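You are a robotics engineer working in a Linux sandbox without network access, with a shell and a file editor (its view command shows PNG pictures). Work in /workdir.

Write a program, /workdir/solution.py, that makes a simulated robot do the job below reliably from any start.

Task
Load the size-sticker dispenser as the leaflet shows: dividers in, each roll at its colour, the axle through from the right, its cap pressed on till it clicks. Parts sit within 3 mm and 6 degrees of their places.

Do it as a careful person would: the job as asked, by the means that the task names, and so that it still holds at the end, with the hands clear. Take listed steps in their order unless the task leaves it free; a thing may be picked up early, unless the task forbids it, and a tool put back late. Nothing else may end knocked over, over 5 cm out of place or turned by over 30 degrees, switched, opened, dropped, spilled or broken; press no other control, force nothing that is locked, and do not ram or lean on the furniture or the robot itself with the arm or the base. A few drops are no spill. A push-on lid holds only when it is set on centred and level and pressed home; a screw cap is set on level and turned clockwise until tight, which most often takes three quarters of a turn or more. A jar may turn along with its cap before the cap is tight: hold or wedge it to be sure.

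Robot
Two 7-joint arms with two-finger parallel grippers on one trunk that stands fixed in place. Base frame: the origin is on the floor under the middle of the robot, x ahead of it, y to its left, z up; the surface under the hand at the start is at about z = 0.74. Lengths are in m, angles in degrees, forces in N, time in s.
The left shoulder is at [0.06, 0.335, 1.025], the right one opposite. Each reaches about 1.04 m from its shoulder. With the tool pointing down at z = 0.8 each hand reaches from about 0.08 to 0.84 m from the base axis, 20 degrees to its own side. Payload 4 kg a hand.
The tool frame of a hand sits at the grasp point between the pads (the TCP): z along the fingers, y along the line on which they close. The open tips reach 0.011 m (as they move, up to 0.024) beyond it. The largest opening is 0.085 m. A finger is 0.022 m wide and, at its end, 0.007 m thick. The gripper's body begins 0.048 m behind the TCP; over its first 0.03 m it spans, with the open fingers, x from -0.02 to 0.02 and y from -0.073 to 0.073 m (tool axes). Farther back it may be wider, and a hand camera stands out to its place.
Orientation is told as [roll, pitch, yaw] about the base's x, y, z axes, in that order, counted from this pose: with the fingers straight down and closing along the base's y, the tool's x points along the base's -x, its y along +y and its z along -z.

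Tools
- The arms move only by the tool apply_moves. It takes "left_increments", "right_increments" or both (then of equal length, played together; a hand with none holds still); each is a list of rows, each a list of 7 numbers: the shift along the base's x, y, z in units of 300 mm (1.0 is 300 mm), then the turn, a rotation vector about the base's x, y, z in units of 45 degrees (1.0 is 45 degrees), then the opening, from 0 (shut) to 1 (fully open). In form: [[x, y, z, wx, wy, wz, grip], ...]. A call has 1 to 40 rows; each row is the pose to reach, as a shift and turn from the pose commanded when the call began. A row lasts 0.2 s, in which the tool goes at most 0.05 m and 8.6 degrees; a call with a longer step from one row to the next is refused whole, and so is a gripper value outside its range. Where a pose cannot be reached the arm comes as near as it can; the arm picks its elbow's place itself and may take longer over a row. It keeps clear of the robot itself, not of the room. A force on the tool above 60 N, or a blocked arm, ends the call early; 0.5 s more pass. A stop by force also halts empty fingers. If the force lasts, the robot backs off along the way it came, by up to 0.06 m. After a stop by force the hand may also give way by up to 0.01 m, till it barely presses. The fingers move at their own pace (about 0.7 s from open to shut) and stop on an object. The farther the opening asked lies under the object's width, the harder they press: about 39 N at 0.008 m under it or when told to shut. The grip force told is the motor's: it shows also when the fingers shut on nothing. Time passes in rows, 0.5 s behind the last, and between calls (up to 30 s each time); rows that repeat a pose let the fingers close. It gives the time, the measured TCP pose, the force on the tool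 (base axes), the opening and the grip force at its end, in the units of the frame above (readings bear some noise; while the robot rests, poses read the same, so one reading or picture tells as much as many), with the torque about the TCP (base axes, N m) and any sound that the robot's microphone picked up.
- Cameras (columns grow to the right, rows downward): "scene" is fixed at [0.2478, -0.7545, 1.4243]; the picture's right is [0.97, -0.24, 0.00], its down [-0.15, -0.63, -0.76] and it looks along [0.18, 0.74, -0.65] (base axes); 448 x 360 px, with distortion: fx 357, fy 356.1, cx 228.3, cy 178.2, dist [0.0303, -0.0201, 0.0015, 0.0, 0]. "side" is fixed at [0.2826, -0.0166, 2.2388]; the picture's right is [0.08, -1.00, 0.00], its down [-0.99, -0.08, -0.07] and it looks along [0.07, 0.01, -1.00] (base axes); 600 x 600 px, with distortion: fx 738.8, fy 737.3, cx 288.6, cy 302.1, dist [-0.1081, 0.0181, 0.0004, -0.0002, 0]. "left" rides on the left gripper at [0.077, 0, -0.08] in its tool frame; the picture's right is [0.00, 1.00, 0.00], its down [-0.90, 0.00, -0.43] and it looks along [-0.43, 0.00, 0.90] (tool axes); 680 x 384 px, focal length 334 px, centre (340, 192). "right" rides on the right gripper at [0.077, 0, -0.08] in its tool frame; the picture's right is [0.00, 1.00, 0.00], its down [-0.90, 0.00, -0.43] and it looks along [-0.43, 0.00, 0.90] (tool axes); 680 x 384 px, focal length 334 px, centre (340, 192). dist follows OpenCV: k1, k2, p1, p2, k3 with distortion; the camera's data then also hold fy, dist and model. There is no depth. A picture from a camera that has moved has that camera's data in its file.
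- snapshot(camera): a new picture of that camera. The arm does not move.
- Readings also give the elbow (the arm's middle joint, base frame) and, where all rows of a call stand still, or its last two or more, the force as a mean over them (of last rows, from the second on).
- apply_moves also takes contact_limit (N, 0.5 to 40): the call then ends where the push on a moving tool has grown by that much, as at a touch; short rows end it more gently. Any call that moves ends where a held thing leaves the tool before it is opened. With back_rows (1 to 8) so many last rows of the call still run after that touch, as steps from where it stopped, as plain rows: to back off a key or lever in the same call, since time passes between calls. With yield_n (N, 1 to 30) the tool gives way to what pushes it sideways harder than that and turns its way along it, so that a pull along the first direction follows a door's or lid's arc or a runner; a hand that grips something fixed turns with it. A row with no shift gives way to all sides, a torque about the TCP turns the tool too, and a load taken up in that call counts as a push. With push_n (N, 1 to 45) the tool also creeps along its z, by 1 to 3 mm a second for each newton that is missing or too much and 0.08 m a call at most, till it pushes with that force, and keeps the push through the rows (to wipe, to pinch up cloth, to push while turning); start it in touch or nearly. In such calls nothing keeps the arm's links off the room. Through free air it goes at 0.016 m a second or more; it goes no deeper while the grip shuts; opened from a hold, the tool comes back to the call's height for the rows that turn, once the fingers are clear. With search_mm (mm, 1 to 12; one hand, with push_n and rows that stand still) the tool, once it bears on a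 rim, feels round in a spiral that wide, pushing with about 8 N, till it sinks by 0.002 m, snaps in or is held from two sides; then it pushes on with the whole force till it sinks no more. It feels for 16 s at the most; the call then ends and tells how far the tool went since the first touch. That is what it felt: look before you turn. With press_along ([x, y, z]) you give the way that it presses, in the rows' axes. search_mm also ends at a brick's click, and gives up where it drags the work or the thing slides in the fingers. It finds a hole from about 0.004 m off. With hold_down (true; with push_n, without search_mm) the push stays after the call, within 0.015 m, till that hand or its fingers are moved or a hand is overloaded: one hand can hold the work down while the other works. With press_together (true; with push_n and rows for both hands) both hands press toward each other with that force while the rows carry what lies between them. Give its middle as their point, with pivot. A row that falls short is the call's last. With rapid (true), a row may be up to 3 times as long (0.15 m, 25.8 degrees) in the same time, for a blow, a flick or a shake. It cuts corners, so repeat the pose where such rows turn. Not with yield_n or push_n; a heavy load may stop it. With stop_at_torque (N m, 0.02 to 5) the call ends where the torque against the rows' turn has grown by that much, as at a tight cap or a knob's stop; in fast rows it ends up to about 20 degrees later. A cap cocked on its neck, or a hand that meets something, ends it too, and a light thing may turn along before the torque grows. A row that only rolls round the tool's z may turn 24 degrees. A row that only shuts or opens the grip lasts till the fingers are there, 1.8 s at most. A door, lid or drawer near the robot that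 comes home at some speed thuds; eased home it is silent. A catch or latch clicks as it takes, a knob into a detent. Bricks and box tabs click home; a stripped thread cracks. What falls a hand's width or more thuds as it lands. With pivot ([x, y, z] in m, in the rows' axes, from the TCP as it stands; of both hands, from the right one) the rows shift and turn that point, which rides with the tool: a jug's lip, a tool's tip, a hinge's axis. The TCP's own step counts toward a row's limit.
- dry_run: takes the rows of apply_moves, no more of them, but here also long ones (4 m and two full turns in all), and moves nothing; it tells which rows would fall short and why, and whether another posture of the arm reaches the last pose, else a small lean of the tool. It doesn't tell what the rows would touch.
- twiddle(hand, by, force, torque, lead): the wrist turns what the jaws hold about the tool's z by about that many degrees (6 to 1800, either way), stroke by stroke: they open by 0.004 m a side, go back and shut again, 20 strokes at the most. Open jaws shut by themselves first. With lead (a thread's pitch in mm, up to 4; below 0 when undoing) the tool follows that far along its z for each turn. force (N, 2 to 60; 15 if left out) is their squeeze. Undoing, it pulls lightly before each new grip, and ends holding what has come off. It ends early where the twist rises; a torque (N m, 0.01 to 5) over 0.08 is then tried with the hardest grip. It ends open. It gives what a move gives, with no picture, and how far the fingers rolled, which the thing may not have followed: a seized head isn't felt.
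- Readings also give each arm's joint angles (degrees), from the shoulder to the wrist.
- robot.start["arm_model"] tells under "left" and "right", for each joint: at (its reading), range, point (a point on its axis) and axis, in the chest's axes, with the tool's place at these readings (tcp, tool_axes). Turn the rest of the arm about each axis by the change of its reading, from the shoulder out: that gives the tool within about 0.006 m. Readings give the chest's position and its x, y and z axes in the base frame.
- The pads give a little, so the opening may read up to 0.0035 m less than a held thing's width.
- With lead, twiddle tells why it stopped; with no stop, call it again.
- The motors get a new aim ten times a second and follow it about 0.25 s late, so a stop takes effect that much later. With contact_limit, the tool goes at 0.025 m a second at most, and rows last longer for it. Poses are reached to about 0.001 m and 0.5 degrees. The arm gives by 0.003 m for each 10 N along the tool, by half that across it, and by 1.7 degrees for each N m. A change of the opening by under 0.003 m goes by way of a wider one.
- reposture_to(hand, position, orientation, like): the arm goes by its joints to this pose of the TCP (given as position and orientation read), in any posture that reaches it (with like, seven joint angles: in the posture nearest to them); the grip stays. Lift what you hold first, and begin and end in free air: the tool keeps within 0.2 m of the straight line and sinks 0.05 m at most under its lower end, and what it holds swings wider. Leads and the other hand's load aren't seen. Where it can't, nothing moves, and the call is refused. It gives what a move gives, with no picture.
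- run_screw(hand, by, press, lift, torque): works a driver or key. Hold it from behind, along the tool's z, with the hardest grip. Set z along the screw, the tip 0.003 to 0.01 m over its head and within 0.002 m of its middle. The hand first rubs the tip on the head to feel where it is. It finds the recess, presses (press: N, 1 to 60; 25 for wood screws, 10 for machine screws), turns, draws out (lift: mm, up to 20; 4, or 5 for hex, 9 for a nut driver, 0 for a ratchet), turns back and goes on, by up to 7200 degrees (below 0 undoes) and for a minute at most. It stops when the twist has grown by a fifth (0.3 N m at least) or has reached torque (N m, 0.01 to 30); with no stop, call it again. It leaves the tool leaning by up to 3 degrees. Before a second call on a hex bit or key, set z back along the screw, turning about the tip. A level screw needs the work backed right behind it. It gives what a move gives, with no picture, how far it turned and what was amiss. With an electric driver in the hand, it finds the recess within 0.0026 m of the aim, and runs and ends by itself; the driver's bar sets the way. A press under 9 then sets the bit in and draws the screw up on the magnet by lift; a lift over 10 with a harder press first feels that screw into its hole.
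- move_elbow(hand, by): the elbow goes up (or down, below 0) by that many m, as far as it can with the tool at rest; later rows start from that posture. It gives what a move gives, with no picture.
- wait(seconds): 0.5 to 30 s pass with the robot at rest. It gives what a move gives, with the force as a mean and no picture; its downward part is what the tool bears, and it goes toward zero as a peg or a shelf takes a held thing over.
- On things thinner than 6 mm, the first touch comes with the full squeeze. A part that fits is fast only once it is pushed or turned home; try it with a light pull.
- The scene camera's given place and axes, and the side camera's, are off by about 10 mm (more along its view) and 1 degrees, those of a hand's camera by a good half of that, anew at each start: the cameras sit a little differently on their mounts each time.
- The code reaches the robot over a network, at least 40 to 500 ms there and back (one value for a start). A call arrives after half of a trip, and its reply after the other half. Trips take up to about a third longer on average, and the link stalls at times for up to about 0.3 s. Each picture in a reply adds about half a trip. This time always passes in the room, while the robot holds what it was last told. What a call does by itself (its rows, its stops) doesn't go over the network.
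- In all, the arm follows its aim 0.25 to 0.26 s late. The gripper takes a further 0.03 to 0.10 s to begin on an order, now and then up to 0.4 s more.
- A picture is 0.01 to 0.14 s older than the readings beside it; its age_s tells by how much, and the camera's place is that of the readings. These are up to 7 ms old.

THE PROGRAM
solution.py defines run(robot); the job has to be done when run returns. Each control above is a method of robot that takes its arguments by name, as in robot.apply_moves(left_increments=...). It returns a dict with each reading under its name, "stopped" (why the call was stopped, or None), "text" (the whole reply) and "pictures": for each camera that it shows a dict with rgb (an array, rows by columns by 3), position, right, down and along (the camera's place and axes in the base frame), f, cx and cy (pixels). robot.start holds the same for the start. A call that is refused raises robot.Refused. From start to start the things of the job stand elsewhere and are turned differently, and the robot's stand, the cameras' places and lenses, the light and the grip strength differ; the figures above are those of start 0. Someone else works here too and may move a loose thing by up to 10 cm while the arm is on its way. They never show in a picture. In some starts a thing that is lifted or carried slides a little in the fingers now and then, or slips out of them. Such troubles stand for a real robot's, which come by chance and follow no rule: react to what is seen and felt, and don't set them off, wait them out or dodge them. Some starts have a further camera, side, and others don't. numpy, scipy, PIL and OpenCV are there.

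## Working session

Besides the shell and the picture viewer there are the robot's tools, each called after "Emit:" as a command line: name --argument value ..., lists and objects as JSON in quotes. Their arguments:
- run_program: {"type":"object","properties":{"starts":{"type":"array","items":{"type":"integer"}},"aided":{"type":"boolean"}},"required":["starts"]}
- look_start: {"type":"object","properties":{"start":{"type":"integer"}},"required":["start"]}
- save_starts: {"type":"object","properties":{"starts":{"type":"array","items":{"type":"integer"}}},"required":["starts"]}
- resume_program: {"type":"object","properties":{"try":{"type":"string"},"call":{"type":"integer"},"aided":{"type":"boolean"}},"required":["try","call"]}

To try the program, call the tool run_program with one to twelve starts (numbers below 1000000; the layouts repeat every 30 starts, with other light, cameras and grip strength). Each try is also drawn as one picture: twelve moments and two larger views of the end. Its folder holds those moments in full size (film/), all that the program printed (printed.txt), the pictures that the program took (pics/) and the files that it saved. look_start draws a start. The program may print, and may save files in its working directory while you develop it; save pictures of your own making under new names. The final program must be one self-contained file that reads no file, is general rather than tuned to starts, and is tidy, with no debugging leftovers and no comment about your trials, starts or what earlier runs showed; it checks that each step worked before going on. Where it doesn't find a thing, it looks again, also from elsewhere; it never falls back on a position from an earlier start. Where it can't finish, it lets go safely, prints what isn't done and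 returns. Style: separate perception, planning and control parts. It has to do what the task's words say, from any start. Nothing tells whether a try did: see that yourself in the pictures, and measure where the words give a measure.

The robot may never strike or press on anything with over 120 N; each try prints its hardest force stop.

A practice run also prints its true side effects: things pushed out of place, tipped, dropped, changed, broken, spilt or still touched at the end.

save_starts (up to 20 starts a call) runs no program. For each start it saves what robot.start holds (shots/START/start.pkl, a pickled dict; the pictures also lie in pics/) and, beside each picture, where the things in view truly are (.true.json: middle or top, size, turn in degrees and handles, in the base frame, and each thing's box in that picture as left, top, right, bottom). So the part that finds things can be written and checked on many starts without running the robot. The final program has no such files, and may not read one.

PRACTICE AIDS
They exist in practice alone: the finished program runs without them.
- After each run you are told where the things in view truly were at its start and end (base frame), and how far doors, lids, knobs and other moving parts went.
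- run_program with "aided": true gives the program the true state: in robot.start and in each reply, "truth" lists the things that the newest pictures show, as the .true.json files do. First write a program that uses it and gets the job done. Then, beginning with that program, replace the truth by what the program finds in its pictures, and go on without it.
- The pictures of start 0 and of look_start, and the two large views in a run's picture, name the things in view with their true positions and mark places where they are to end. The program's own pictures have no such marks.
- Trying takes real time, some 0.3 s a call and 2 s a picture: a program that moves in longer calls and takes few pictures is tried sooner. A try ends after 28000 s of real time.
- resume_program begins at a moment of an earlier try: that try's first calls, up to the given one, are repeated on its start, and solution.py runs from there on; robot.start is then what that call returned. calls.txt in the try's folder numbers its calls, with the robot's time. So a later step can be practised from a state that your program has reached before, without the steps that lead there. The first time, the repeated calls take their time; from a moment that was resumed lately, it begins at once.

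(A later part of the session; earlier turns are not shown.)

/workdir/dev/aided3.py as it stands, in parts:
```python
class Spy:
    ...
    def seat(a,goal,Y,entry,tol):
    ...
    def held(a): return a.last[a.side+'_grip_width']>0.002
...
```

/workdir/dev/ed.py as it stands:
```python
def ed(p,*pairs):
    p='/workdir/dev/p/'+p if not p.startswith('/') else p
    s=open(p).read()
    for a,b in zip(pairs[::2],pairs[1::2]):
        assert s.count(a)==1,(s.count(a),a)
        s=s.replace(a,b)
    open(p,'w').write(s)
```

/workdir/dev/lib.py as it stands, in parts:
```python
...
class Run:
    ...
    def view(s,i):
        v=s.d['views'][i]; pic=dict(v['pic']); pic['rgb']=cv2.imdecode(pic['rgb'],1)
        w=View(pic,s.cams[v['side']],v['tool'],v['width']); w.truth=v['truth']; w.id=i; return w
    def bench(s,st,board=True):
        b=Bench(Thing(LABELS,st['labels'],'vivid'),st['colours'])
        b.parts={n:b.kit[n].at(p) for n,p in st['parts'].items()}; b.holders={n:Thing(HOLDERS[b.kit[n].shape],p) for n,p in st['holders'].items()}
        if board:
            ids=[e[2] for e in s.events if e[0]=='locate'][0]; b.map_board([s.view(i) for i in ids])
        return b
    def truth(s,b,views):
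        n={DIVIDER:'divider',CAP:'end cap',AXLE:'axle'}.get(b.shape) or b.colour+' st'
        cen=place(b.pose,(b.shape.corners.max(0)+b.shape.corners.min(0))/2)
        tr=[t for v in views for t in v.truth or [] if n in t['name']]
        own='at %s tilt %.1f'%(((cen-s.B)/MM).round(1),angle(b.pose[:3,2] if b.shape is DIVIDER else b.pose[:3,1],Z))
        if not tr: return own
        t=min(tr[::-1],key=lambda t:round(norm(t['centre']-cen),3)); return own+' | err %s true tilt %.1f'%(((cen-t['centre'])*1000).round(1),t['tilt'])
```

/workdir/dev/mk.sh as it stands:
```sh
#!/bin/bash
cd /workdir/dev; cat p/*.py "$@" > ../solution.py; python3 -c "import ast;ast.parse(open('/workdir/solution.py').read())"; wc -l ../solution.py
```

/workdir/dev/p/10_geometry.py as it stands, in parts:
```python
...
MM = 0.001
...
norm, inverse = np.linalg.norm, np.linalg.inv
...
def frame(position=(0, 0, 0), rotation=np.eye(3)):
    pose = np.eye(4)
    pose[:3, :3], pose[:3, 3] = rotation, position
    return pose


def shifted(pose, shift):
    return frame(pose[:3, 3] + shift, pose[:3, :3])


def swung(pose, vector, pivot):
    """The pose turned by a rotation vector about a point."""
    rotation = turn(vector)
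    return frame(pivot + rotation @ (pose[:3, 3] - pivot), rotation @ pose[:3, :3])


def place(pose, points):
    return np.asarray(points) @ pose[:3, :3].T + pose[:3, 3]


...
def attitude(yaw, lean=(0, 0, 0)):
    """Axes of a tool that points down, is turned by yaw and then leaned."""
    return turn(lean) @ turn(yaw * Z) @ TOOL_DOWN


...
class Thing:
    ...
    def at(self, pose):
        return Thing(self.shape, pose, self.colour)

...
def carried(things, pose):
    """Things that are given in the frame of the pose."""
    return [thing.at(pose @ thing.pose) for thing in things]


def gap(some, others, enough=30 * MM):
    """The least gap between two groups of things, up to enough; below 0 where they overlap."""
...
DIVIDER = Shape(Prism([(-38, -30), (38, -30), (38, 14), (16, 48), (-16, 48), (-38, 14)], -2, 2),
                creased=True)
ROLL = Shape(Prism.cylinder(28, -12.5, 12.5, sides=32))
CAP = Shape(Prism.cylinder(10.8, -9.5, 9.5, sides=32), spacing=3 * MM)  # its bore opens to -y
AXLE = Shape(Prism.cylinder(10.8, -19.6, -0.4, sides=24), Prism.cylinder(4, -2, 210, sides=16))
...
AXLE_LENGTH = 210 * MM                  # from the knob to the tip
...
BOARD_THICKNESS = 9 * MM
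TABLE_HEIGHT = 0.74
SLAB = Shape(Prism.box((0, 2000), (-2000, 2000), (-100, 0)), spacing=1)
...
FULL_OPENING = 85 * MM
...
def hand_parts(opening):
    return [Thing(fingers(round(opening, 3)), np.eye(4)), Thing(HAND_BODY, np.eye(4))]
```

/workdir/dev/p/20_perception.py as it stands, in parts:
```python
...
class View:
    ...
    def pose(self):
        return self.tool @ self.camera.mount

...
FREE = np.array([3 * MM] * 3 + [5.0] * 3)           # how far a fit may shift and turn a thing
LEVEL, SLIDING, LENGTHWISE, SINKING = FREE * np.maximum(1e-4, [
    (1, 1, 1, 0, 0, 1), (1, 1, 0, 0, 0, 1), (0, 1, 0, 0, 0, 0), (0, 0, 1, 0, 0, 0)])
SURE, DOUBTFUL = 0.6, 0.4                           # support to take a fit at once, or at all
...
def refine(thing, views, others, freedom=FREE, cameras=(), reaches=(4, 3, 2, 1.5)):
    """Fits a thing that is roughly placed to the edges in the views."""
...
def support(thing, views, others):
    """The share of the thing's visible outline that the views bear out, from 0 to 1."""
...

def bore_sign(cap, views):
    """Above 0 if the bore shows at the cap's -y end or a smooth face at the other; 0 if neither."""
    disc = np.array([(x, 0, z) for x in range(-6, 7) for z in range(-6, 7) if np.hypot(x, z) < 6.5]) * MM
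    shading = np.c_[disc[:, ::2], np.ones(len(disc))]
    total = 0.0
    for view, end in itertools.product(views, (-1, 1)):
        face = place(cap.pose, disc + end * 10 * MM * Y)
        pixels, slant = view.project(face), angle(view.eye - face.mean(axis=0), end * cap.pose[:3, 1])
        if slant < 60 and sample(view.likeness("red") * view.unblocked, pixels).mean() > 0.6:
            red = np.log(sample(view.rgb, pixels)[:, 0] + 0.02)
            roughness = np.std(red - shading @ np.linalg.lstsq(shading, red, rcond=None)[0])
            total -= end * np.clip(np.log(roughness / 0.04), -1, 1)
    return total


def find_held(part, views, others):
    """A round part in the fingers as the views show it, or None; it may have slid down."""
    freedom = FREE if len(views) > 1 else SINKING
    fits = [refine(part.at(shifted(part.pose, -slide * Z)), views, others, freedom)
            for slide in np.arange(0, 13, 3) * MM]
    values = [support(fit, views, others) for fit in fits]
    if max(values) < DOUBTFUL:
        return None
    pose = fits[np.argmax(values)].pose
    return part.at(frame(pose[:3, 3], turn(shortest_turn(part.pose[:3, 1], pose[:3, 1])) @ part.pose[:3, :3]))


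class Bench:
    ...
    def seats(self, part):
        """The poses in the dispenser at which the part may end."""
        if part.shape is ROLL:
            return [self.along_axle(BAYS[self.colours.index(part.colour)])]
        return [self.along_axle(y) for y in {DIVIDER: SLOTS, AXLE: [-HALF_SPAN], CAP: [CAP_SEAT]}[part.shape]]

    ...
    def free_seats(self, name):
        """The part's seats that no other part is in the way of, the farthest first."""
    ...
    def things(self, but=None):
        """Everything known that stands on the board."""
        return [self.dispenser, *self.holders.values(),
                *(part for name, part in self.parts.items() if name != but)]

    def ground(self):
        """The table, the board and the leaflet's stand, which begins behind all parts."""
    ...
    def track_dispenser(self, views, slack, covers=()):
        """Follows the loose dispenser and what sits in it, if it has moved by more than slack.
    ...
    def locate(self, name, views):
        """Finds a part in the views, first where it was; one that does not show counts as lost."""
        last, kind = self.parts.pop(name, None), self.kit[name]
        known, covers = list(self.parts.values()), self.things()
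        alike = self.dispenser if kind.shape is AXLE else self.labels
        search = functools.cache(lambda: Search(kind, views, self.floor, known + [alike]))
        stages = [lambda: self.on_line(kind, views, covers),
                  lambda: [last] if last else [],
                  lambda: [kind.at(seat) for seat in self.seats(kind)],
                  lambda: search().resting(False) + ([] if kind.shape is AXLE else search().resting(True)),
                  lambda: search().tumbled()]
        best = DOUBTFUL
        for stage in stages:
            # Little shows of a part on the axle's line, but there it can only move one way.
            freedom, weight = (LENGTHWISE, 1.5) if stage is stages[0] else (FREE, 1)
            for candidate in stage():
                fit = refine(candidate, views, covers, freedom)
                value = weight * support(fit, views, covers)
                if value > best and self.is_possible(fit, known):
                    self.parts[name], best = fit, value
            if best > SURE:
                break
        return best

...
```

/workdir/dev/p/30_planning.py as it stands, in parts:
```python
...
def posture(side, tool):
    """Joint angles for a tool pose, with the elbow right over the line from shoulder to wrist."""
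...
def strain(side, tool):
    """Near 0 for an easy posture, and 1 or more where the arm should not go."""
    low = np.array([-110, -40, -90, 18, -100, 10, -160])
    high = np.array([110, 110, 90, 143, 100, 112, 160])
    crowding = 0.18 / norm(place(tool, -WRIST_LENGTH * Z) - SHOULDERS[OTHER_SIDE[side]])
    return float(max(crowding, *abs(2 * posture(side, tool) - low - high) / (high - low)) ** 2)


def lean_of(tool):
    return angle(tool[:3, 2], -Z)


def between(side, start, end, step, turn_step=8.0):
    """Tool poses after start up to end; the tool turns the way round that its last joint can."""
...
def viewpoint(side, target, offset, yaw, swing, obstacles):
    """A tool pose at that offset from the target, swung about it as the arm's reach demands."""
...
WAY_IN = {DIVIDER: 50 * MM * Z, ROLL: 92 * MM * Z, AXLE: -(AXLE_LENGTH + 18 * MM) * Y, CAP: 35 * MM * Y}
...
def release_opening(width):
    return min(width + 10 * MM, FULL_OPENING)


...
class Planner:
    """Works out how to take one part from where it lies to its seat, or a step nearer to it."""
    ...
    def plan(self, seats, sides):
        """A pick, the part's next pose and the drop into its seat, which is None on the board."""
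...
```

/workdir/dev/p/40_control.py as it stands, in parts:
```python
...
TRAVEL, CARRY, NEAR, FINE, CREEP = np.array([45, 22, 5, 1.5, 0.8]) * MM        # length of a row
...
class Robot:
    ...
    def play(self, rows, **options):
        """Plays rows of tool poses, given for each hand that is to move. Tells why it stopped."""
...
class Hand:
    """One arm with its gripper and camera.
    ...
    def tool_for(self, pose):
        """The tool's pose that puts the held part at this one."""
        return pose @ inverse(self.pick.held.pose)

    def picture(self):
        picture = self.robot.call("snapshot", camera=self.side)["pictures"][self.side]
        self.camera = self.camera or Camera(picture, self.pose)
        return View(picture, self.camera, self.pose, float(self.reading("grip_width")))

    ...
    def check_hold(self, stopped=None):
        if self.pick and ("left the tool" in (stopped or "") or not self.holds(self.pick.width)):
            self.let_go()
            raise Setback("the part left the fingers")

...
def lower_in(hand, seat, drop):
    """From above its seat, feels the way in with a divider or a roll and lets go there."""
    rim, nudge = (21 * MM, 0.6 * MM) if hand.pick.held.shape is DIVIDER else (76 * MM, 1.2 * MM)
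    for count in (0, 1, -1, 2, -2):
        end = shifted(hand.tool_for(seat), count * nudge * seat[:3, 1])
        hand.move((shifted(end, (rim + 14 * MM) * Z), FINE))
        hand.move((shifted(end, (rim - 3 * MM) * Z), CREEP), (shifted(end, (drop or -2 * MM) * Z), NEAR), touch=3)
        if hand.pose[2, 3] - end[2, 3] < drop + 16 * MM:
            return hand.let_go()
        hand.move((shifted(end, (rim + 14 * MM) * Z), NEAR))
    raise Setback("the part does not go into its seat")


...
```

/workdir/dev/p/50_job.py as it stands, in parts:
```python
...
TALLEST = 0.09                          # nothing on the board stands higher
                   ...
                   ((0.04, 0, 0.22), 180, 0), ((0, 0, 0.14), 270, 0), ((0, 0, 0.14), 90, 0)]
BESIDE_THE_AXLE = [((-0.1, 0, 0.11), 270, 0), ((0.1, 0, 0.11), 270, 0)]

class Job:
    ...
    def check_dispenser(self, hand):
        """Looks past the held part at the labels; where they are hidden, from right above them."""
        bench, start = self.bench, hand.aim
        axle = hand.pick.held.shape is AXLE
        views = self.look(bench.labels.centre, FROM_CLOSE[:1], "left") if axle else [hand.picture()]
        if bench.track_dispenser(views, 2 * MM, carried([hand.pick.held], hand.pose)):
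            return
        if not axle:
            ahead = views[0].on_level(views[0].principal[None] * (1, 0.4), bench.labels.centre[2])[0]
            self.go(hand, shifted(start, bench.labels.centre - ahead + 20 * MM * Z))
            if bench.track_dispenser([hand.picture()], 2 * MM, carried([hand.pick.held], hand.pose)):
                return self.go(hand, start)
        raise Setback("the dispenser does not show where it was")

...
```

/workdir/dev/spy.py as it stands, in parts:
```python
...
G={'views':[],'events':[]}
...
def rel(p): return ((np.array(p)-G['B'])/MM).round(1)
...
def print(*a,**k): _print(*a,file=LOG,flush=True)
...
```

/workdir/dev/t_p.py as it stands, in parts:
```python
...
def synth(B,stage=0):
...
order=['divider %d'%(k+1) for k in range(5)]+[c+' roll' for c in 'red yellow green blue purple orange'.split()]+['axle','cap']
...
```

```bash
cd /workdir/dev; grep -h "held v" ../runs/026_*/log.txt | grep -v "14[0-9]\.[0-9] *3[0-9]" | cut -c1-200; cat > t.py <<'E'
from t_p import *
exec(open('p/50_job.py').read().split('class Job')[0])
for B in ([.39,-.06,.749],[.39,-.26,.749],[.44,-.26,.749],[.49,-.26,.749],[.49,-.11,.749]):
    B=np.array(B); b=synth(B)
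    for k,n in enumerate(order[:11]): b.parts[n]=b.kit[n].at(b.seats(b.kit[n])[k if k<5 else 0])
    pick,goal,drop=Planner(b,'axle').plan(b.free_seats('axle'),{'right':0}); b.parts.pop('axle')
    start=b.labels.pose@frame(WAY_IN[AXLE])@inverse(b.labels.pose)@goal
    tool=start@inverse(pick.held.pose)
    obs=carried(hand_parts(pick.width)+[pick.held],tool)+b.ground()+b.things()+[Thing(SLAB, frame((TABLE_HEIGHT + BOARD_THICKNESS + TALLEST) * Z))]
    tgt=place(start,AXLE_LENGTH*Y)
    print(B)
    for way in BESIDE_THE_AXLE+[((-0.08,0.02,0.11),270,0),((0.07,0.02,0.11),270,0),((0.0,0.0,0.11),180,0),((0.0,0.0,0.11),180,-30),((0.0,0.0,0.11),180,25),((0.05,0.0,0.11),180,0),((-0.05,0.0,0.11),180,0)]:
        t=viewpoint('left',tgt,*way,obs); w=frame(tgt+way[0],attitude(way[1]))
        print('  ',way,None if t is None else (((t[:3,3]-tgt)/MM).round(),round(lean_of(t)),((place(t,[0.077,0,-0.08])-tgt)/MM).round()),round(strain('left',w),2),posture('left',w),[round(gap(carried(hand_parts(FULL_OPENING),w),[o])/MM) for o in obs[:6]])
E
python3 t.py
```

```text
[332 681s]   held v103 [-0.    0.   -0.37] turn [-0. -0. -0.] sup 0.74 at [  49.7 -231.1   37.3] tilt 90.4 yaw 0.2 | err [-0.3 -0.2 -0.3] true tilt 90.0 yaw 179.0
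[366 770s]   held v112 [ 0.06 -0.91  0.46] turn [ 0.5  -0.    0.15] sup 0.64 at [  51.6 -231.1   38.5] tilt 89.7 yaw -0.1 | err [ 0.6 -0.9  0.6] true tilt 90.0 yaw -179.0
[347 729s]   held v107 [-0.    0.   -0.56] turn [-0. -0. -0.] sup 0.59 at [  50.4 -230.2   36.9] tilt 90.2 yaw 0.2 | err [-0.6 -0.1  0.3] true tilt 90.0 yaw 179.0
[343 747s]   held v103 [ 0.13 -2.08 -0.49] turn [ 0.32 -0.    0.22] sup 0.63 at [  52.5 -233.2   39. ] tilt 89.6 yaw 0.1 | err [ 0.4 -2.  -0.6] true tilt 90.0 yaw -179.0
[337 853s]   held v102 [ 0.05  0.75 -0.79] turn [ 0.24 -0.    0.19] sup 0.71 at [  51.2 -229.4   36.4] tilt 89.8 yaw -0.0 | err [ 0.3  0.7 -0.6] true tilt 90.0 yaw -180.0
[344 858s]   held v103 [ 0.26 -0.77  0.56] turn [ 0.65  0.   -0.3 ] sup 0.53 at [  49.6 -231.5   38.5] tilt 89.6 yaw 0.1 | err [-0.4 -1.4 -0.3] true tilt 90.0 yaw -179.0
[332 711s]   held v103 [-0.    0.    2.04] turn [-0. -0. -0.] sup 0.54 at [  50.3 -229.8   39.6] tilt 90.0 yaw -0.0 | err [ 0.3 -0.7  1.5] true tilt 90.0 yaw -180.0
[386 820s]   held v113 [ 0.07 -2.14 -0.36] turn [-0.02 -0.   -0.04] sup 0.76 at [  51.2 -231.7   37.2] tilt 90.0 yaw 0.1 | err [ 0.  -2.6 -0.3] true tilt 90.0 yaw 180.0
[ 0.39 -0.06  0.75]
   ((-0.1, 0, 0.11), 270, 0) (array([-100.,    0.,  110.]), 0, array([-100.,   77.,  190.])) 0.89 [  61.28   44.05    0.     68.58   -0.     67.37 -151.28] [30, 30, 30, 30, 30, 30]
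   ((0.1, 0, 0.11), 270, 0) (array([100.,   0., 110.]), 0, array([100.,  77., 190.])) 0.94 [  46.79   66.96    0.     19.97    0.     93.07 -136.79] [30, 30, 30, 30, 30, 30]
   ((-0.08, 0.02, 0.11), 270, 0) (array([-80.,  20., 110.]), 0, array([-80.,  97., 190.])) 0.86 [  58.58   43.08    0.     70.53    0.     66.39 -148.58] [30, 30, 30, 30, 30, 30]
   ((0.07, 0.02, 0.11), 270, 0) (array([ 70.,  20., 110.]), 0, array([ 70.,  97., 190.])) 0.74 [  47.49   57.5     0.     40.66   -0.     81.84 -137.49] [30, 30, 30, 30, 30, 30]
   ((0.0, 0.0, 0.11), 180, 0) (array([  0.,   0., 110.]), 0, array([ 77.,   0., 190.])) 0.24 [ 53.36  52.11   0.    52.07  -0.    75.83 -53.36] [30, 30, 30, 30, 30, 30]
   ((0.0, 0.0, 0.11), 180, -30) (array([-55.,   0.,  95.]), 30, array([-28.,   0., 203.])) 0.24 [ 53.36  52.11   0.    52.07  -0.    75.83 -53.36] [30, 30, 30, 30, 30, 30]
   ((0.0, 0.0, 0.11), 180, 25) (array([ 36.,  14., 103.]), 21, array([135.,  21., 153.])) 0.24 [ 53.36  52.11   0.    52.07  -0.    75.83 -53.36] [30, 30, 30, 30, 30, 30]
   ((0.05, 0.0, 0.11), 180, 0) (array([ 50.,   0., 110.]), 0, array([127.,   0., 190.])) 0.42 [ 49.92  57.88   0.    39.84  -0.    82.28 -49.92] [30, 30, 30, 30, 30, 30]
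   ((-0.05, 0.0, 0.11), 180, 0) (array([-50.,   0., 110.]), 0, array([ 27.,   0., 190.])) 0.27 [ 57.15  47.65   0.    61.28   0.    71.07 -57.15] [30, 30, 30, 30, 30, 30]
[ 0.39 -0.26  0.75]
   ((-0.1, 0, 0.11), 270, 0) None 1.66 [  68.5    76.64    0.      0.      0.    103.36 -158.5 ] [30, 30, 30, 30, 30, 30]
   ((0.1, 0, 0.11), 270, 0) (array([ 76.,  45., 120.]), 25, array([ 63., 146., 163.])) 1.66 [  55.98   78.05    0.      0.      0.    101.95 -145.98] [30, 30, 30, 30, 30, 30]
   ((-0.08, 0.02, 0.11), 270, 0) None 1.66 [  66.53   76.45    0.      0.     -0.    103.55 -156.53] [30, 30, 30, 30, 30, 30]
   ((0.07, 0.02, 0.11), 270, 0) (array([ 52.,  54., 109.]), 20, array([ 41., 152., 161.])) 1.66 [  56.93   77.59    0.      0.      0.    102.41 -146.93] [30, 30, 30, 30, 30, 30]
   ((0.0, 0.0, 0.11), 180, 0) (array([-13.,  25., 106.]), 15, array([ 53.,  44., 193.])) 1.66 [ 61.88  77.31   0.     0.     0.   102.69 -61.88] [30, 30, 30, 30, 30, 30]
   ((0.0, 0.0, 0.11), 180, -30) (array([-59.,   7.,  93.]), 33, array([-37.,  16., 201.])) 1.66 [ 61.88  77.31   0.     0.     0.   102.69 -61.88] [30, 30, 30, 30, 30, 30]
   ((0.0, 0.0, 0.11), 180, 25) (array([ 28.,  59., 124.]), 28, array([119.,  83., 183.])) 1.66 [ 61.88  77.31   0.     0.     0.   102.69 -61.88] [30, 30, 30, 30, 30, 30]
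   ((0.05, 0.0, 0.11), 180, 0) (array([ 32.,  34., 111.]), 20, array([ 95.,  60., 199.])) 1.66 [ 58.84  77.68   0.     0.     0.   102.32 -58.84] [30, 30, 30, 30, 30, 30]
   ((-0.05, 0.0, 0.11), 180, 0) (array([-63.,  24., 100.]), 15, array([  4.,  44., 187.])) 1.66 [ 65.1   76.96   0.     0.    -0.   103.04 -65.1 ] [30, 30, 30, 30, 30, 30]
[ 0.44 -0.26  0.75]
   ((-0.1, 0, 0.11), 270, 0) None 1.66 [  65.1    76.96    0.      0.     -0.    103.04 -155.1 ] [30, 30, 30, 30, 30, 30]
   ((0.1, 0, 0.11), 270, 0) (array([ 73.,  44., 122.]), 25, array([ 59., 145., 166.])) 1.66 [  53.3    78.43    0.      0.     -0.    101.57 -143.3 ] [30, 30, 30, 30, 30, 30]
   ((-0.08, 0.02, 0.11), 270, 0) (array([-89.,  36.,  98.]), 10, array([-96., 124., 166.])) 1.66 [  63.14   76.81    0.      0.      0.    103.19 -153.14] [30, 30, 30, 30, 30, 30]
   ((0.07, 0.02, 0.11), 270, 0) (array([ 45.,  61., 108.]), 25, array([ 31., 162., 152.])) 1.66 [  54.11   77.99    0.      0.     -0.    102.01 -144.11] [30, 30, 30, 30, 30, 30]
   ((0.0, 0.0, 0.11), 180, 0) (array([-19.,  32., 103.]), 20, array([ 42.,  58., 192.])) 1.66 [ 58.84  77.68   0.     0.     0.   102.32 -58.84] [30, 30, 30, 30, 30, 30]
   ((0.0, 0.0, 0.11), 180, -30) (array([-59.,   7.,  92.]), 33, array([-37.,  15., 201.])) 1.66 [ 58.84  77.68   0.     0.     0.   102.32 -58.84] [30, 30, 30, 30, 30, 30]
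   ((0.0, 0.0, 0.11), 180, 25) (array([ 19.,  67., 121.]), 30, array([105.,  95., 185.])) 1.66 [ 58.84  77.68   0.     0.     0.   102.32 -58.84] [30, 30, 30, 30, 30, 30]
   ((0.05, 0.0, 0.11), 180, 0) (array([ 25.,  42., 111.]), 25, array([ 82.,  74., 200.])) 1.66 [ 55.98  78.05   0.     0.     0.   101.95 -55.98] [30, 30, 30, 30, 30, 30]
   ((-0.05, 0.0, 0.11), 180, 0) (array([-64.,  24., 100.]), 15, array([  1.,  42., 187.])) 1.66 [ 61.88  77.31   0.     0.     0.   102.69 -61.88] [30, 30, 30, 30, 30, 30]
[ 0.49 -0.26  0.75]
   ((-0.1, 0, 0.11), 270, 0) (array([-115.,   22.,   92.]), 15, array([-125.,  114.,  153.])) 1.66 [  61.88   77.31    0.      0.      0.    102.69 -151.88] [30, 30, 30, 30, 30, 30]
   ((0.1, 0, 0.11), 270, 0) (array([ 65.,  52., 123.]), 30, array([ 47., 155., 161.])) 1.66 [  50.79   78.81    0.      0.      0.    101.19 -140.79] [30, 30, 30, 30, 30, 30]
   ((-0.08, 0.02, 0.11), 270, 0) (array([-95.,  42.,  90.]), 15, array([-105.,  134.,  151.])) 1.66 [  59.93   77.19    0.      0.      0.    102.81 -149.93] [30, 30, 30, 30, 30, 30]
   ((0.07, 0.02, 0.11), 270, 0) (array([ 43.,  60., 109.]), 25, array([ 27., 160., 155.])) 1.66 [  51.48   78.39    0.      0.      0.    101.61 -141.48] [30, 30, 30, 30, 30, 30]
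   ((0.0, 0.0, 0.11), 180, 0) (array([-26.,  39., 100.]), 25, array([ 30.,  70., 190.])) 1.66 [ 55.98  78.05   0.     0.     0.   101.95 -55.98] [30, 30, 30, 30, 30, 30]
   ((0.0, 0.0, 0.11), 180, -30) (array([-81.,  17., 113.]), 36, array([-65.,  33., 221.])) 1.66 [ 55.98  78.05   0.     0.     0.   101.95 -55.98] [30, 30, 30, 30, 30, 30]
   ((0.0, 0.0, 0.11), 180, 25) (array([  9.,  74., 118.]), 32, array([ 91., 107., 186.])) 1.66 [ 55.98  78.05   0.     0.     0.   101.95 -55.98] [30, 30, 30, 30, 30, 30]
   ((0.05, 0.0, 0.11), 180, 0) (array([ 23.,  41., 112.]), 25, array([ 78.,  72., 202.])) 1.66 [ 53.3   78.43   0.     0.    -0.   101.57 -53.3 ] [30, 30, 30, 30, 30, 30]
   ((-0.05, 0.0, 0.11), 180, 0) (array([-70.,  30.,  94.]), 20, array([-10.,  55., 184.])) 1.66 [ 58.84  77.68   0.     0.     0.   102.32 -58.84] [30, 30, 30, 30, 30, 30]
[ 0.49 -0.11  0.75]
   ((-0.1, 0, 0.11), 270, 0) (array([-100.,    0.,  110.]), 0, array([-100.,   77.,  190.])) 0.83 [  55.89   60.05    0.     35.18   -0.     84.78 -145.89] [30, 30, 30, 30, 30, 30]
   ((0.1, 0, 0.11), 270, 0) (array([ 80.,  23., 123.]), 15, array([ 68., 115., 185.])) 1.66 [  44.05   77.32    0.      0.      0.    102.68 -134.05] [30, 30, 30, 30, 30, 30]
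   ((-0.08, 0.02, 0.11), 270, 0) (array([-80.,  20., 110.]), 0, array([-80.,  97., 190.])) 0.8 [  53.52   58.96    0.     37.53    0.     83.51 -143.52] [30, 30, 30, 30, 30, 30]
   ((0.07, 0.02, 0.11), 270, 0) (array([ 57.,  35., 114.]), 10, array([ 49., 122., 182.])) 1.66 [  44.53   76.76    0.      0.      0.    103.24 -134.53] [30, 30, 30, 30, 30, 30]
   ((0.0, 0.0, 0.11), 180, 0) (array([ -6.,   7., 110.]), 5, array([ 66.,  13., 194.])) 1.66 [ 49.45  76.19   0.     0.    -0.   103.81 -49.45] [30, 30, 30, 30, 30, 30]
   ((0.0, 0.0, 0.11), 180, -30) (array([-55.,   0.,  95.]), 30, array([-28.,   0., 203.])) 1.66 [ 49.45  76.19   0.     0.    -0.   103.81 -49.45] [30, 30, 30, 30, 30, 30]
   ((0.0, 0.0, 0.11), 180, 25) (array([ 17.,  34., 103.]), 20, array([106.,  52., 168.])) 1.66 [ 49.45  76.19   0.     0.    -0.   103.81 -49.45] [30, 30, 30, 30, 30, 30]
   ((0.05, 0.0, 0.11), 180, 0) (array([ 37.,  15., 114.]), 10, array([105.,  26., 201.])) 1.66 [ 46.63  76.77   0.     0.     0.   103.23 -46.63] [30, 30, 30, 30, 30, 30]
   ((-0.05, 0.0, 0.11), 180, 0) (array([-56.,   7., 107.]), 5, array([ 16.,  13., 191.])) 1.13 [ 52.53  69.64   0.    13.96  -0.    96.41 -52.53] [30, 30, 30, 30, 30, 30]
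```

```bash
cd /workdir/dev; cat > t1.py <<'E'
from ed import ed
ed('20_perception.py',
'''LEVEL, SLIDING, LENGTHWISE, SINKING = FREE * np.maximum(1e-4, [
    (1, 1, 1, 0, 0, 1), (1, 1, 0, 0, 0, 1), (0, 1, 0, 0, 0, 0), (0, 0, 1, 0, 0, 0)])''',
'''LEVEL, SLIDING, LENGTHWISE, CROSSWISE, SINKING = FREE * np.maximum(1e-4, [
    (1, 1, 1, 0, 0, 1), (1, 1, 0, 0, 0, 1), (0, 1, 0, 0, 0, 0), (1, 0, 1, 1, 1, 1), (0, 0, 1, 0, 0, 0)])''',
'freedom = FREE if len(views) > 1 else SINKING','freedom = CROSSWISE if len(views) > 1 else SINKING',
'''def bore_sign(cap, views):''','''def settle_ends(axle, views, others):
    """The axle at the best place along its own line and the best way round."""
    reverse = swung(axle.pose, 180 * axle.pose[:3, 2], place(axle.pose, (AXLE_LENGTH / 2 - 10 * MM) * Y))
    tries = [axle.at(pose @ frame(y * MM * Y)) for pose in (axle.pose, reverse) for y in range(-48, 49, 3)]
    return refine(max(tries, key=lambda part: support(part, views, others)), views, others)


def bore_sign(cap, views):''',
'''                fit = refine(candidate, views, covers, freedom)
''','''                fit = refine(candidate, views, covers, freedom)
                if kind.shape is AXLE and freedom is FREE and support(fit, views, covers) > DOUBTFUL / 2:
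                    fit = settle_ends(fit, views, covers)
''')
ed('50_job.py','BESIDE_THE_AXLE = [((-0.1, 0, 0.11), 270, 0), ((0.1, 0, 0.11), 270, 0)]','BESIDE_THE_AXLE = [((-0.1, 0, 0.11), 250, 0), ((0.1, 0, 0.11), 270, 0)]',
'''        if bench.track_dispenser(views, 2 * MM, carried([hand.pick.held], hand.pose)):
            return
''','''        if bench.track_dispenser(views, 5 * MM, carried([hand.pick.held], hand.pose)):
            return
''','if bench.track_dispenser([hand.picture()], 2 * MM,','if bench.track_dispenser([hand.picture()], 5 * MM,')
ed('40_control.py','''    rim, nudge = (21 * MM, 0.6 * MM) if hand.pick.held.shape is DIVIDER else (76 * MM, 1.2 * MM)
    for count in (0, 1, -1, 2, -2):
        end = shifted(hand.tool_for(seat), count * nudge * seat[:3, 1])
''','''    rim, nudge = (21 * MM, 0.7 * MM) if hand.pick.held.shape is DIVIDER else (76 * MM, 1.2 * MM)
    for way in (0 * Y, 0 * Y, Y, -Y, X, -X, 2 * Y, -2 * Y, 2.5 * X, -2.5 * X):
        end = shifted(hand.tool_for(seat), nudge * seat[:3, :3] @ way)
''','< drop + 16 * MM:','< drop + 15 * MM:')
E
python3 t1.py; cat > t.py <<'E'
from lib import *
for d in sorted(glob.glob('/workdir/runs/026_*')):
    r=Run(d.split('/')[-1])
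    for e in r.events:
        if e[0]=='locate' and e[1]=='axle':
            b=r.bench(e[3],board=False); vs=[r.view(i) for i in e[2]]; t=time.time(); s=b.locate('axle',vs)
            print(d[-7:],len(vs),'%.2f'%s,r.truth(b.parts['axle'],vs) if 'axle' in b.parts else 'LOST',b.parts['axle'].pose[:3,1],'%.1fs'%(time.time()-t))
        if e[0]=='held' and e[1][0]=='axle':
            b=r.bench(e[3],board=False); vs=[r.view(i) for i in e[2]]; h=find_held(b.kit['axle'].at(e[1][1]),vs,b.things())
            print('   held',len(vs),r.truth(h,vs))
E
python3 t.py
```

```text
start10 7 0.70 at [ -60.  -255.    17.6] tilt 89.2 | err [ 1. -0.  0.] true tilt 90.0 [0.   1.   0.01] 11.2s
start10 3 0.70 at [ -60.7 -254.9   16.9] tilt 90.2 | err [ 0.3  0.  -0.7] true tilt 90.0 [-0.  1. -0.] 1.4s
   held 1 at [  49.7 -231.1   37.3] tilt 90.4 | err [-0.3 -0.2 -0.3] true tilt 90.0
start10 3 0.77 at [50.2 -2.4 38. ] tilt 90.0 | err [-0.8  0.6  0.4] true tilt 90.0 [-0.  1. -0.] 0.8s
start31 7 0.80 at [ -60.6 -255.6   17.3] tilt 89.6 | err [ 0.4 -0.4  0.4] true tilt 90.0 [0.   1.   0.01] 11.1s
start31 7 0.78 at [ -60.  -255.4   18.8] tilt 89.2 | err [ 0.9 -0.2  1.9] true tilt 90.0 [0.01 1.   0.01] 3.3s
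start31 3 0.75 at [ -60.9 -254.9   16.2] tilt 90.3 | err [ 0.1  0.3 -0.7] true tilt 90.0 [-0.  1. -0.] 1.1s
   held 2 at [  51.6 -230.2   38.6] tilt 89.8 | err [0.6 0.  0.7] true tilt 90.0
start31 3 0.77 at [49.4 -2.7 38. ] tilt 90.0 | err [-0.6  0.5  1.1] true tilt 90.0 [-0.  1. -0.] 0.6s
start42 7 0.84 at [ -59.8 -255.1   18.2] tilt 89.0 | err [1.3 0.1 0.6] true tilt 90.0 [0.01 1.   0.02] 9.2s
start42 3 0.68 at [ -61.3 -256.    15.4] tilt 89.7 | err [-0.2 -0.9 -2.2] true tilt 90.0 [0.   1.   0.01] 1.1s
start42 3 0.72 at [ -60.5 -254.8   17.3] tilt 90.0 | err [ 0.5  0.3 -0.3] true tilt 90.0 [0. 1. 0.] 1.2s
   held 1 at [  50.4 -230.2   36.9] tilt 90.2 | err [-0.6 -0.1  0.3] true tilt 90.0
start42 3 0.93 at [50.2 -3.  38. ] tilt 90.0 | err [0.2 1.1 0.4] true tilt 90.0 [ 0.  1. -0.] 0.7s
start44 7 0.73 at [ -59.4 -255.6   18.1] tilt 89.0 | err [ 1.6 -0.4  0.4] true tilt 90.0 [0.01 1.   0.02] 10.7s
start44 3 0.81 at [ -60.9 -254.8   16.3] tilt 90.4 | err [ 0.1  0.4 -1.4] true tilt 90.0 [-0.    1.   -0.01] 1.5s
   held 2 at [  52.6 -231.1   39.2] tilt 89.7 | err [ 0.5  0.1 -0.5] true tilt 90.0
start44 3 0.98 at [50.2 -2.8 38. ] tilt 90.0 | err [0.1 0.4 0.3] true tilt 90.0 [-0.  1. -0.] 0.9s
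start61 7 0.80 at [ -59.7 -254.7   18. ] tilt 89.1 | err [ 1.4  0.5 -0. ] true tilt 90.0 [0.01 1.   0.02] 11.3s
start61 3 0.70 at [ -60.7 -255.    17.2] tilt 90.2 | err [ 0.4  0.1 -0.8] true tilt 90.0 [-0.  1. -0.] 1.2s
   held 2 at [  51.3 -230.1   36.3] tilt 89.7 | err [ 0.4 -0.  -0.7] true tilt 90.0
start61 3 0.74 at [50.  -3.6 38. ] tilt 90.0 | err [0.1 0.5 0. ] true tilt 90.0 [-0.  1.  0.] 0.6s
start66 7 0.65 at [ -59.4 -254.8   18.9] tilt 89.2 | err [1.6 0.4 2.1] true tilt 90.0 [0.01 1.   0.01] 8.5s
start66 3 0.70 at [ -61.  -254.8   16.1] tilt 90.3 | err [-0.1  0.3 -0.8] true tilt 90.0 [-0.    1.   -0.01] 1.2s
   held 2 at [  49.6 -230.7   38.6] tilt 89.6 | err [-0.4 -0.6  0.8] true tilt 90.0
start66 3 0.76 at [49.7 -3.2 38. ] tilt 90.0 | err [-0.4  0.9  1.2] true tilt 90.0 [-0.  1.  0.] 0.6s
start72 7 0.70 at [ -60.1 -255.2   18.1] tilt 89.0 | err [ 0.9 -0.2  0.9] true tilt 90.0 [0.01 1.   0.02] 8.9s
start72 3 0.71 at [ -61.  -254.7   16.7] tilt 90.1 | err [ 0.   0.4 -0.4] true tilt 90.0 [-0.  1. -0.] 1.2s
   held 1 at [  50.3 -229.8   39.6] tilt 90.0 | err [ 0.3 -0.7  1.5] true tilt 90.0
start72 3 0.95 at [50.2 -2.2 38. ] tilt 90.0 | err [0.2 0.8 0.9] true tilt 90.0 [-0.  1. -0.] 0.6s
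start90 7 0.82 at [ -60.  -255.2   16.9] tilt 89.4 | err [ 0.8 -0.  -0.6] true tilt 90.0 [0.   1.   0.01] 8.0s
start90 7 0.73 at [ -59.6 -255.1   18.2] tilt 89.0 | err [1.2 0.  0.7] true tilt 90.0 [0.01 1.   0.02] 2.7s
start90 3 0.78 at [ -61.4 -254.9   16. ] tilt 90.5 | err [-0.5  0.3 -1.6] true tilt 90.0 [-0.    1.   -0.01] 1.1s
   held 2 at [  51.2 -229.6   37.3] tilt 90.0 | err [ 0.  -0.4 -0.3] true tilt 90.0
start90 3 0.86 at [50.  -3.5 38. ] tilt 90.0 | err [-0.2  0.6  0.4] true tilt 90.0 [-0.  1.  0.] 0.6s
```

```bash
cd /workdir/dev; grep -n "settle_ends\|CROSSWISE" p/*.py; sed -n '/^def lower_in/,/^PECKS/p' p/40_control.py; grep -n "5 \* MM, carried\|BESIDE_THE_AXLE =" p/50_job.py; ls ../runs | tail -3
```

```text
p/20_perception.py:139:LEVEL, SLIDING, LENGTHWISE, CROSSWISE, SINKING = FREE * np.maximum(1e-4, [
p/20_perception.py:338:def settle_ends(axle, views, others):
p/20_perception.py:362:    freedom = CROSSWISE if len(views) > 1 else SINKING
p/20_perception.py:494:                    fit = settle_ends(fit, views, covers)
def lower_in(hand, seat, drop):
    """From above its seat, feels the way in with a divider or a roll and lets go there."""
    rim, nudge = (21 * MM, 0.7 * MM) if hand.pick.held.shape is DIVIDER else (76 * MM, 1.2 * MM)
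    for way in (0 * Y, 0 * Y, Y, -Y, X, -X, 2 * Y, -2 * Y, 2.5 * X, -2.5 * X):
        end = shifted(hand.tool_for(seat), nudge * seat[:3, :3] @ way)
        hand.move((shifted(end, (rim + 14 * MM) * Z), FINE))
        hand.move((shifted(end, (rim - 3 * MM) * Z), CREEP), (shifted(end, (drop or -2 * MM) * Z), NEAR), touch=3)
        if hand.pose[2, 3] - end[2, 3] < drop + 15 * MM:
            return hand.let_go()
        hand.move((shifted(end, (rim + 14 * MM) * Z), NEAR))
    raise Setback("the part does not go into its seat")


PECKS = [radius * MM * np.array([np.sin(way), 0, -np.cos(way)])
14:BESIDE_THE_AXLE = [((-0.1, 0, 0.11), 250, 0), ((0.1, 0, 0.11), 270, 0)]
248:        if bench.track_dispenser(views, 5 * MM, carried([hand.pick.held], hand.pose)):
253:            if bench.track_dispenser([hand.picture()], 5 * MM, carried([hand.pick.held], hand.pose)):
026_start66
026_start72
026_start90
```

```bash
cd /workdir/dev; cat > x_drop.py <<'E'

# forced slips: the hand opens at a random point of a carry
MOST_SETBACKS=14
CHANCE={DIVIDER:0.5,ROLL:0.4,AXLE:0.6,CAP:0.7}; MOST_DROPS=5; SALT=0
_move=Hand.move
def slipping_move(self,*stops,touch=None):
    if self.pick and stops[0][1]==CARRY and G.get('name') not in G['diced'] and G['drops']<MOST_DROPS:
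        G['diced'].add(G.get('name'))
        if G['rng'].random()<CHANCE[self.pick.held.shape]:
            rows=[self.aim]
            for pose,step in stops: rows+=between(self.side,rows[-1],pose,step)
            k=G['rng'].integers(2,len(rows)); G['drops']+=1
            _move(self,*[(r,CARRY*1.01) for r in rows[1:k+1]])
            print('TEST drop',G.get('name'),'at',rel((self.aim@self.pick.held.pose)[:3,3]))
            self.opening=release_opening(self.pick.width); self.robot.play({self:[self.aim]})
            self.check_hold('left the tool')
    return _move(self,*stops,touch=touch)
Hand.move=slipping_move
def setup(job):
    G['rng']=np.random.default_rng(SALT+int(abs(job.robot.readings['pictures']['scene']['position'][0])*1e4)); G['diced']=set(); G['drops']=0
E
./mk.sh spy.py x_drop.py
```

```text
1771 ../solution.py
```

Emit:
run_program --starts '[120,121,122,129]' --aided true

```text
start 120: the program ran to its end; ended at 1183 s after 511 calls; force stops 0; side effects: none; picture: runs/027_start120/film.png
truly, at the start (base frame, m): red sticker roll middle [0.49, 0.21, 0.777], turned 0.0 degrees; yellow sticker roll middle [0.49, -0.4, 0.777], turned 0.0 degrees; green sticker roll middle [0.49, -0.26, 0.777], turned 0.0 degrees; blue sticker roll middle [0.49, 0.28, 0.777], turned 0.0 degrees; purple sticker roll middle [0.49, -0.33, 0.777], turned 0.0 degrees; orange sticker roll middle [0.49, 0.14, 0.777], turned 0.0 degrees; divider middle [0.33, 0.3, 0.788], turned -90.0 degrees; divider middle [0.33, 0.26, 0.788], turned -90.0 degrees; divider middle [0.33, 0.22, 0.788], turned -90.0 degrees; divider middle [0.33, 0.18, 0.788], turned -90.0 degrees; divider middle [0.33, 0.14, 0.788], turned -90.0 degrees; axle middle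 [0.329, -0.315, 0.767], turned 180.0 degrees; end cap middle [0.291, 0.0, 0.76], turned 0.0 degrees; sticker dispenser middle [0.431, -0.06, 0.779], turned -90.0 degrees; sticker kit board middle [0.39, -0.06, 0.755], turned -90.0 degrees; red heater lead middle [0.54, 0.52, 0.743]
truly, at the end (base frame, m): red sticker roll middle [0.44, 0.021, 0.788], turned -180.0 degrees; yellow sticker roll middle [0.971, -0.372, 0.768], turned 0.0 degrees; green sticker roll middle [0.49, -0.26, 0.777], turned 0.0 degrees; blue sticker roll middle [0.49, 0.28, 0.777], turned 0.0 degrees; purple sticker roll middle [0.49, -0.33, 0.777], turned 0.0 degrees; orange sticker roll middle [0.49, 0.14, 0.777], turned 0.0 degrees; divider middle [0.44, 0.004, 0.796], turned -90.0 degrees; divider middle [0.441, -0.028, 0.796], turned -90.0 degrees; divider middle [0.441, -0.06, 0.796], turned -90.0 degrees; divider middle [0.441, -0.092, 0.796], turned -90.0 degrees; divider middle [0.44, -0.124, 0.796], turned -90.0 degrees; axle middle [0.329, -0.315, 0.767], turned 180.0 degrees; end cap middle [0.291, 0.0, 0.76], turned 0.0 degrees; red heater lead middle [0.54, 0.52, 0.743]; white probe lead middle [0.54, 0.619, 0.743]; red heater plug middle [0.644, 0.496, 0.747], turned -90.0 degrees
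Setback: the yellow roll was not found.
Setback: the yellow roll was not found.
Setback: the yellow roll was not found.
Setback: the yellow roll was not found.
Setback: the yellow roll was not found.
Not in place: yellow roll, green roll, blue roll, purple roll, orange roll, axle, cap.

start 121: the program ran to its end; ended at 1034 s after 490 calls; force stops 0; side effects: st divider2 on the floor; picture: runs/027_start121/film.png
truly, at the start (base frame, m): red sticker roll middle [0.59, 0.01, 0.777], turned 0.0 degrees; yellow sticker roll middle [0.59, -0.6, 0.777], turned 0.0 degrees; green sticker roll middle [0.59, -0.46, 0.777], turned 0.0 degrees; blue sticker roll middle [0.59, 0.08, 0.777], turned 0.0 degrees; purple sticker roll middle [0.59, -0.53, 0.777], turned 0.0 degrees; orange sticker roll middle [0.59, -0.06, 0.777], turned 0.0 degrees; divider middle [0.43, 0.1, 0.788], turned -90.0 degrees; divider middle [0.43, 0.06, 0.788], turned -90.0 degrees; divider middle [0.43, 0.02, 0.788], turned -90.0 degrees; divider middle [0.43, -0.02, 0.788], turned -90.0 degrees; divider middle [0.43, -0.06, 0.788], turned -90.0 degrees; axle middle [0.429, -0.515, 0.767], turned -180.0 degrees; end cap middle [0.391, -0.2, 0.76], turned 0.0 degrees; sticker dispenser middle [0.531, -0.26, 0.779], turned -90.0 degrees; sticker kit board middle [0.49, -0.26, 0.755], turned -90.0 degrees; dispenser leaflet middle [0.809, -0.312, 0.873], turned -100.0 degrees
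truly, at the end (base frame, m): red sticker roll middle [0.59, 0.01, 0.777], turned 0.0 degrees; yellow sticker roll middle [0.59, -0.6, 0.777], turned 0.0 degrees; green sticker roll middle [0.59, -0.46, 0.777], turned 0.0 degrees; blue sticker roll middle [0.59, 0.08, 0.777], turned 0.0 degrees; purple sticker roll middle [0.59, -0.53, 0.777], turned 0.0 degrees; orange sticker roll middle [0.59, -0.06, 0.777], turned 0.0 degrees; divider middle [0.541, -0.324, 0.796], turned -90.0 degrees; divider middle [0.541, -0.26, 0.796], turned -90.0 degrees; divider middle [-0.312, -0.24, 0.002], turned 111.0 degrees; divider middle [0.541, -0.228, 0.796], turned -90.0 degrees; divider middle [0.541, -0.196, 0.796], turned -90.0 degrees; axle middle [0.429, -0.515, 0.767], turned -180.0 degrees; end cap middle [0.391, -0.2, 0.76], turned 0.0 degrees; red heater lead middle [0.64, 0.52, 0.743]; white probe lead middle [0.64, 0.42, 0.743]
Setback: the divider 4 was not found.
Setback: the divider 4 was not found.
Setback: the divider 4 was not found.
Setback: the divider 4 was not found.
Setback: the divider 4 was not found.
Not in place: divider 4, red roll, yellow roll, green roll, blue roll, purple roll, orange roll, axle, cap.

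start 122: the program ran to its end; ended at 750 s after 353 calls; force stops 0; side effects: none; picture: runs/027_start122/film.png
truly, at the start (base frame, m): red sticker roll middle [0.59, 0.11, 0.777], turned 0.0 degrees; yellow sticker roll middle [0.59, -0.5, 0.777], turned 0.0 degrees; green sticker roll middle [0.59, -0.36, 0.777], turned 0.0 degrees; blue sticker roll middle [0.59, 0.18, 0.777], turned 0.0 degrees; purple sticker roll middle [0.59, -0.43, 0.777], turned 0.0 degrees; orange sticker roll middle [0.59, 0.04, 0.777], turned 0.0 degrees; divider middle [0.43, 0.2, 0.788], turned -90.0 degrees; divider middle [0.43, 0.16, 0.788], turned -90.0 degrees; divider middle [0.43, 0.12, 0.788], turned -90.0 degrees; divider middle [0.43, 0.08, 0.788], turned -90.0 degrees; divider middle [0.43, 0.04, 0.788], turned -90.0 degrees; axle middle [0.429, -0.415, 0.767], turned -180.0 degrees; end cap middle [0.391, -0.1, 0.76], turned 0.0 degrees; sticker dispenser middle [0.531, -0.16, 0.779], turned -90.0 degrees; sticker kit board middle [0.49, -0.16, 0.755], turned -90.0 degrees; dispenser leaflet middle [0.774, -0.16, 0.873], turned -90.0 degrees
truly, at the end (base frame, m): red sticker roll middle [0.59, 0.11, 0.777], turned 0.0 degrees; yellow sticker roll middle [0.59, -0.5, 0.777], turned 0.0 degrees; green sticker roll middle [0.59, -0.36, 0.777], turned 0.0 degrees; blue sticker roll middle [0.59, 0.18, 0.777], turned 0.0 degrees; purple sticker roll middle [0.59, -0.43, 0.777], turned 0.0 degrees; orange sticker roll middle [0.59, 0.04, 0.777], turned 0.0 degrees; divider middle [0.43, 0.2, 0.788], turned -90.0 degrees; divider middle [0.43, 0.16, 0.788], turned -90.0 degrees; divider middle [0.43, 0.12, 0.788], turned -90.0 degrees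; divider middle [0.43, 0.08, 0.788], turned -90.0 degrees; divider middle [0.416, -0.05, 0.751], turned -124.0 degrees; axle middle [0.429, -0.415, 0.767], turned -180.0 degrees; end cap middle [0.391, -0.1, 0.76], turned 0.0 degrees; red heater lead middle [0.64, 0.42, 0.743]; white probe lead middle [0.64, 0.52, 0.743]
Setback: the fingers have no way to the divider 1.
Setback: the fingers have no way to the divider 1.
Setback: the fingers have no way to the divider 1.
Setback: the fingers have no way to the divider 1.
Setback: the fingers have no way to the divider 1.
Not in place: divider 1, divider 2, divider 3, divider 4, divider 5, red roll, yellow roll, green roll, blue r

start 129: the program ran to its end; ended at 686 s after 355 calls; force stops 0; side effects: none; picture: runs/027_start129/film.png
truly, at the start (base frame, m): red sticker roll middle [0.49, 0.11, 0.777], turned 0.0 degrees; yellow sticker roll middle [0.49, -0.5, 0.777], turned 0.0 degrees; green sticker roll middle [0.49, -0.36, 0.777], turned 0.0 degrees; blue sticker roll middle [0.49, 0.18, 0.777], turned 0.0 degrees; purple sticker roll middle [0.49, -0.43, 0.777], turned 0.0 degrees; orange sticker roll middle [0.49, 0.04, 0.777], turned 0.0 degrees; divider middle [0.33, 0.2, 0.788], turned -90.0 degrees; divider middle [0.33, 0.16, 0.788], turned -90.0 degrees; divider middle [0.33, 0.12, 0.788], turned -90.0 degrees; divider middle [0.33, 0.08, 0.788], turned -90.0 degrees; divider middle [0.33, 0.04, 0.788], turned -90.0 degrees; axle middle [0.329, -0.415, 0.767], turned -180.0 degrees; end cap middle [0.291, -0.1, 0.76], turned 0.0 degrees; sticker dispenser middle [0.431, -0.16, 0.779], turned -90.0 degrees; sticker kit board middle [0.39, -0.16, 0.755], turned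 -90.0 degrees; dispenser leaflet middle [0.696, -0.168, 0.873], turned -86.0 degrees
truly, at the end (base frame, m): red sticker roll middle [0.49, 0.11, 0.777], turned 0.0 degrees; yellow sticker roll middle [0.49, -0.5, 0.777], turned 0.0 degrees; green sticker roll middle [0.49, -0.36, 0.777], turned 0.0 degrees; blue sticker roll middle [0.49, 0.18, 0.777], turned 0.0 degrees; purple sticker roll middle [0.49, -0.43, 0.777], turned 0.0 degrees; orange sticker roll middle [0.49, 0.04, 0.777], turned 0.0 degrees; divider middle [0.33, 0.2, 0.788], turned -90.0 degrees; divider middle [0.33, 0.16, 0.788], turned -90.0 degrees; divider middle [0.33, 0.12, 0.788], turned -90.0 degrees; divider middle [0.345, 0.001, 0.773], turned 129.0 degrees; divider middle [0.441, -0.224, 0.796], turned -90.0 degrees; axle middle [0.329, -0.415, 0.767], turned -180.0 degrees; end cap middle [0.291, -0.1, 0.76], turned 0.0 degrees; red heater lead middle [0.54, 0.42, 0.743]; white probe lead middle [0.54, 0.52, 0.743]; red heater plug middle [0.644, 0.444, 0.747], turned -90.0 degrees
Setback: the fingers have no way to the divider 3.
Setback: the fingers have no way to the divider 3.
Setback: the fingers have no way to the divider 3.
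Setback: the fingers have no way to the divider 3.
Setback: the fingers have no way to the divider 3.
Not in place: divider 3, divider 4, divider 2, divider 5, red roll, yellow roll, green roll, blue roll, purple
```

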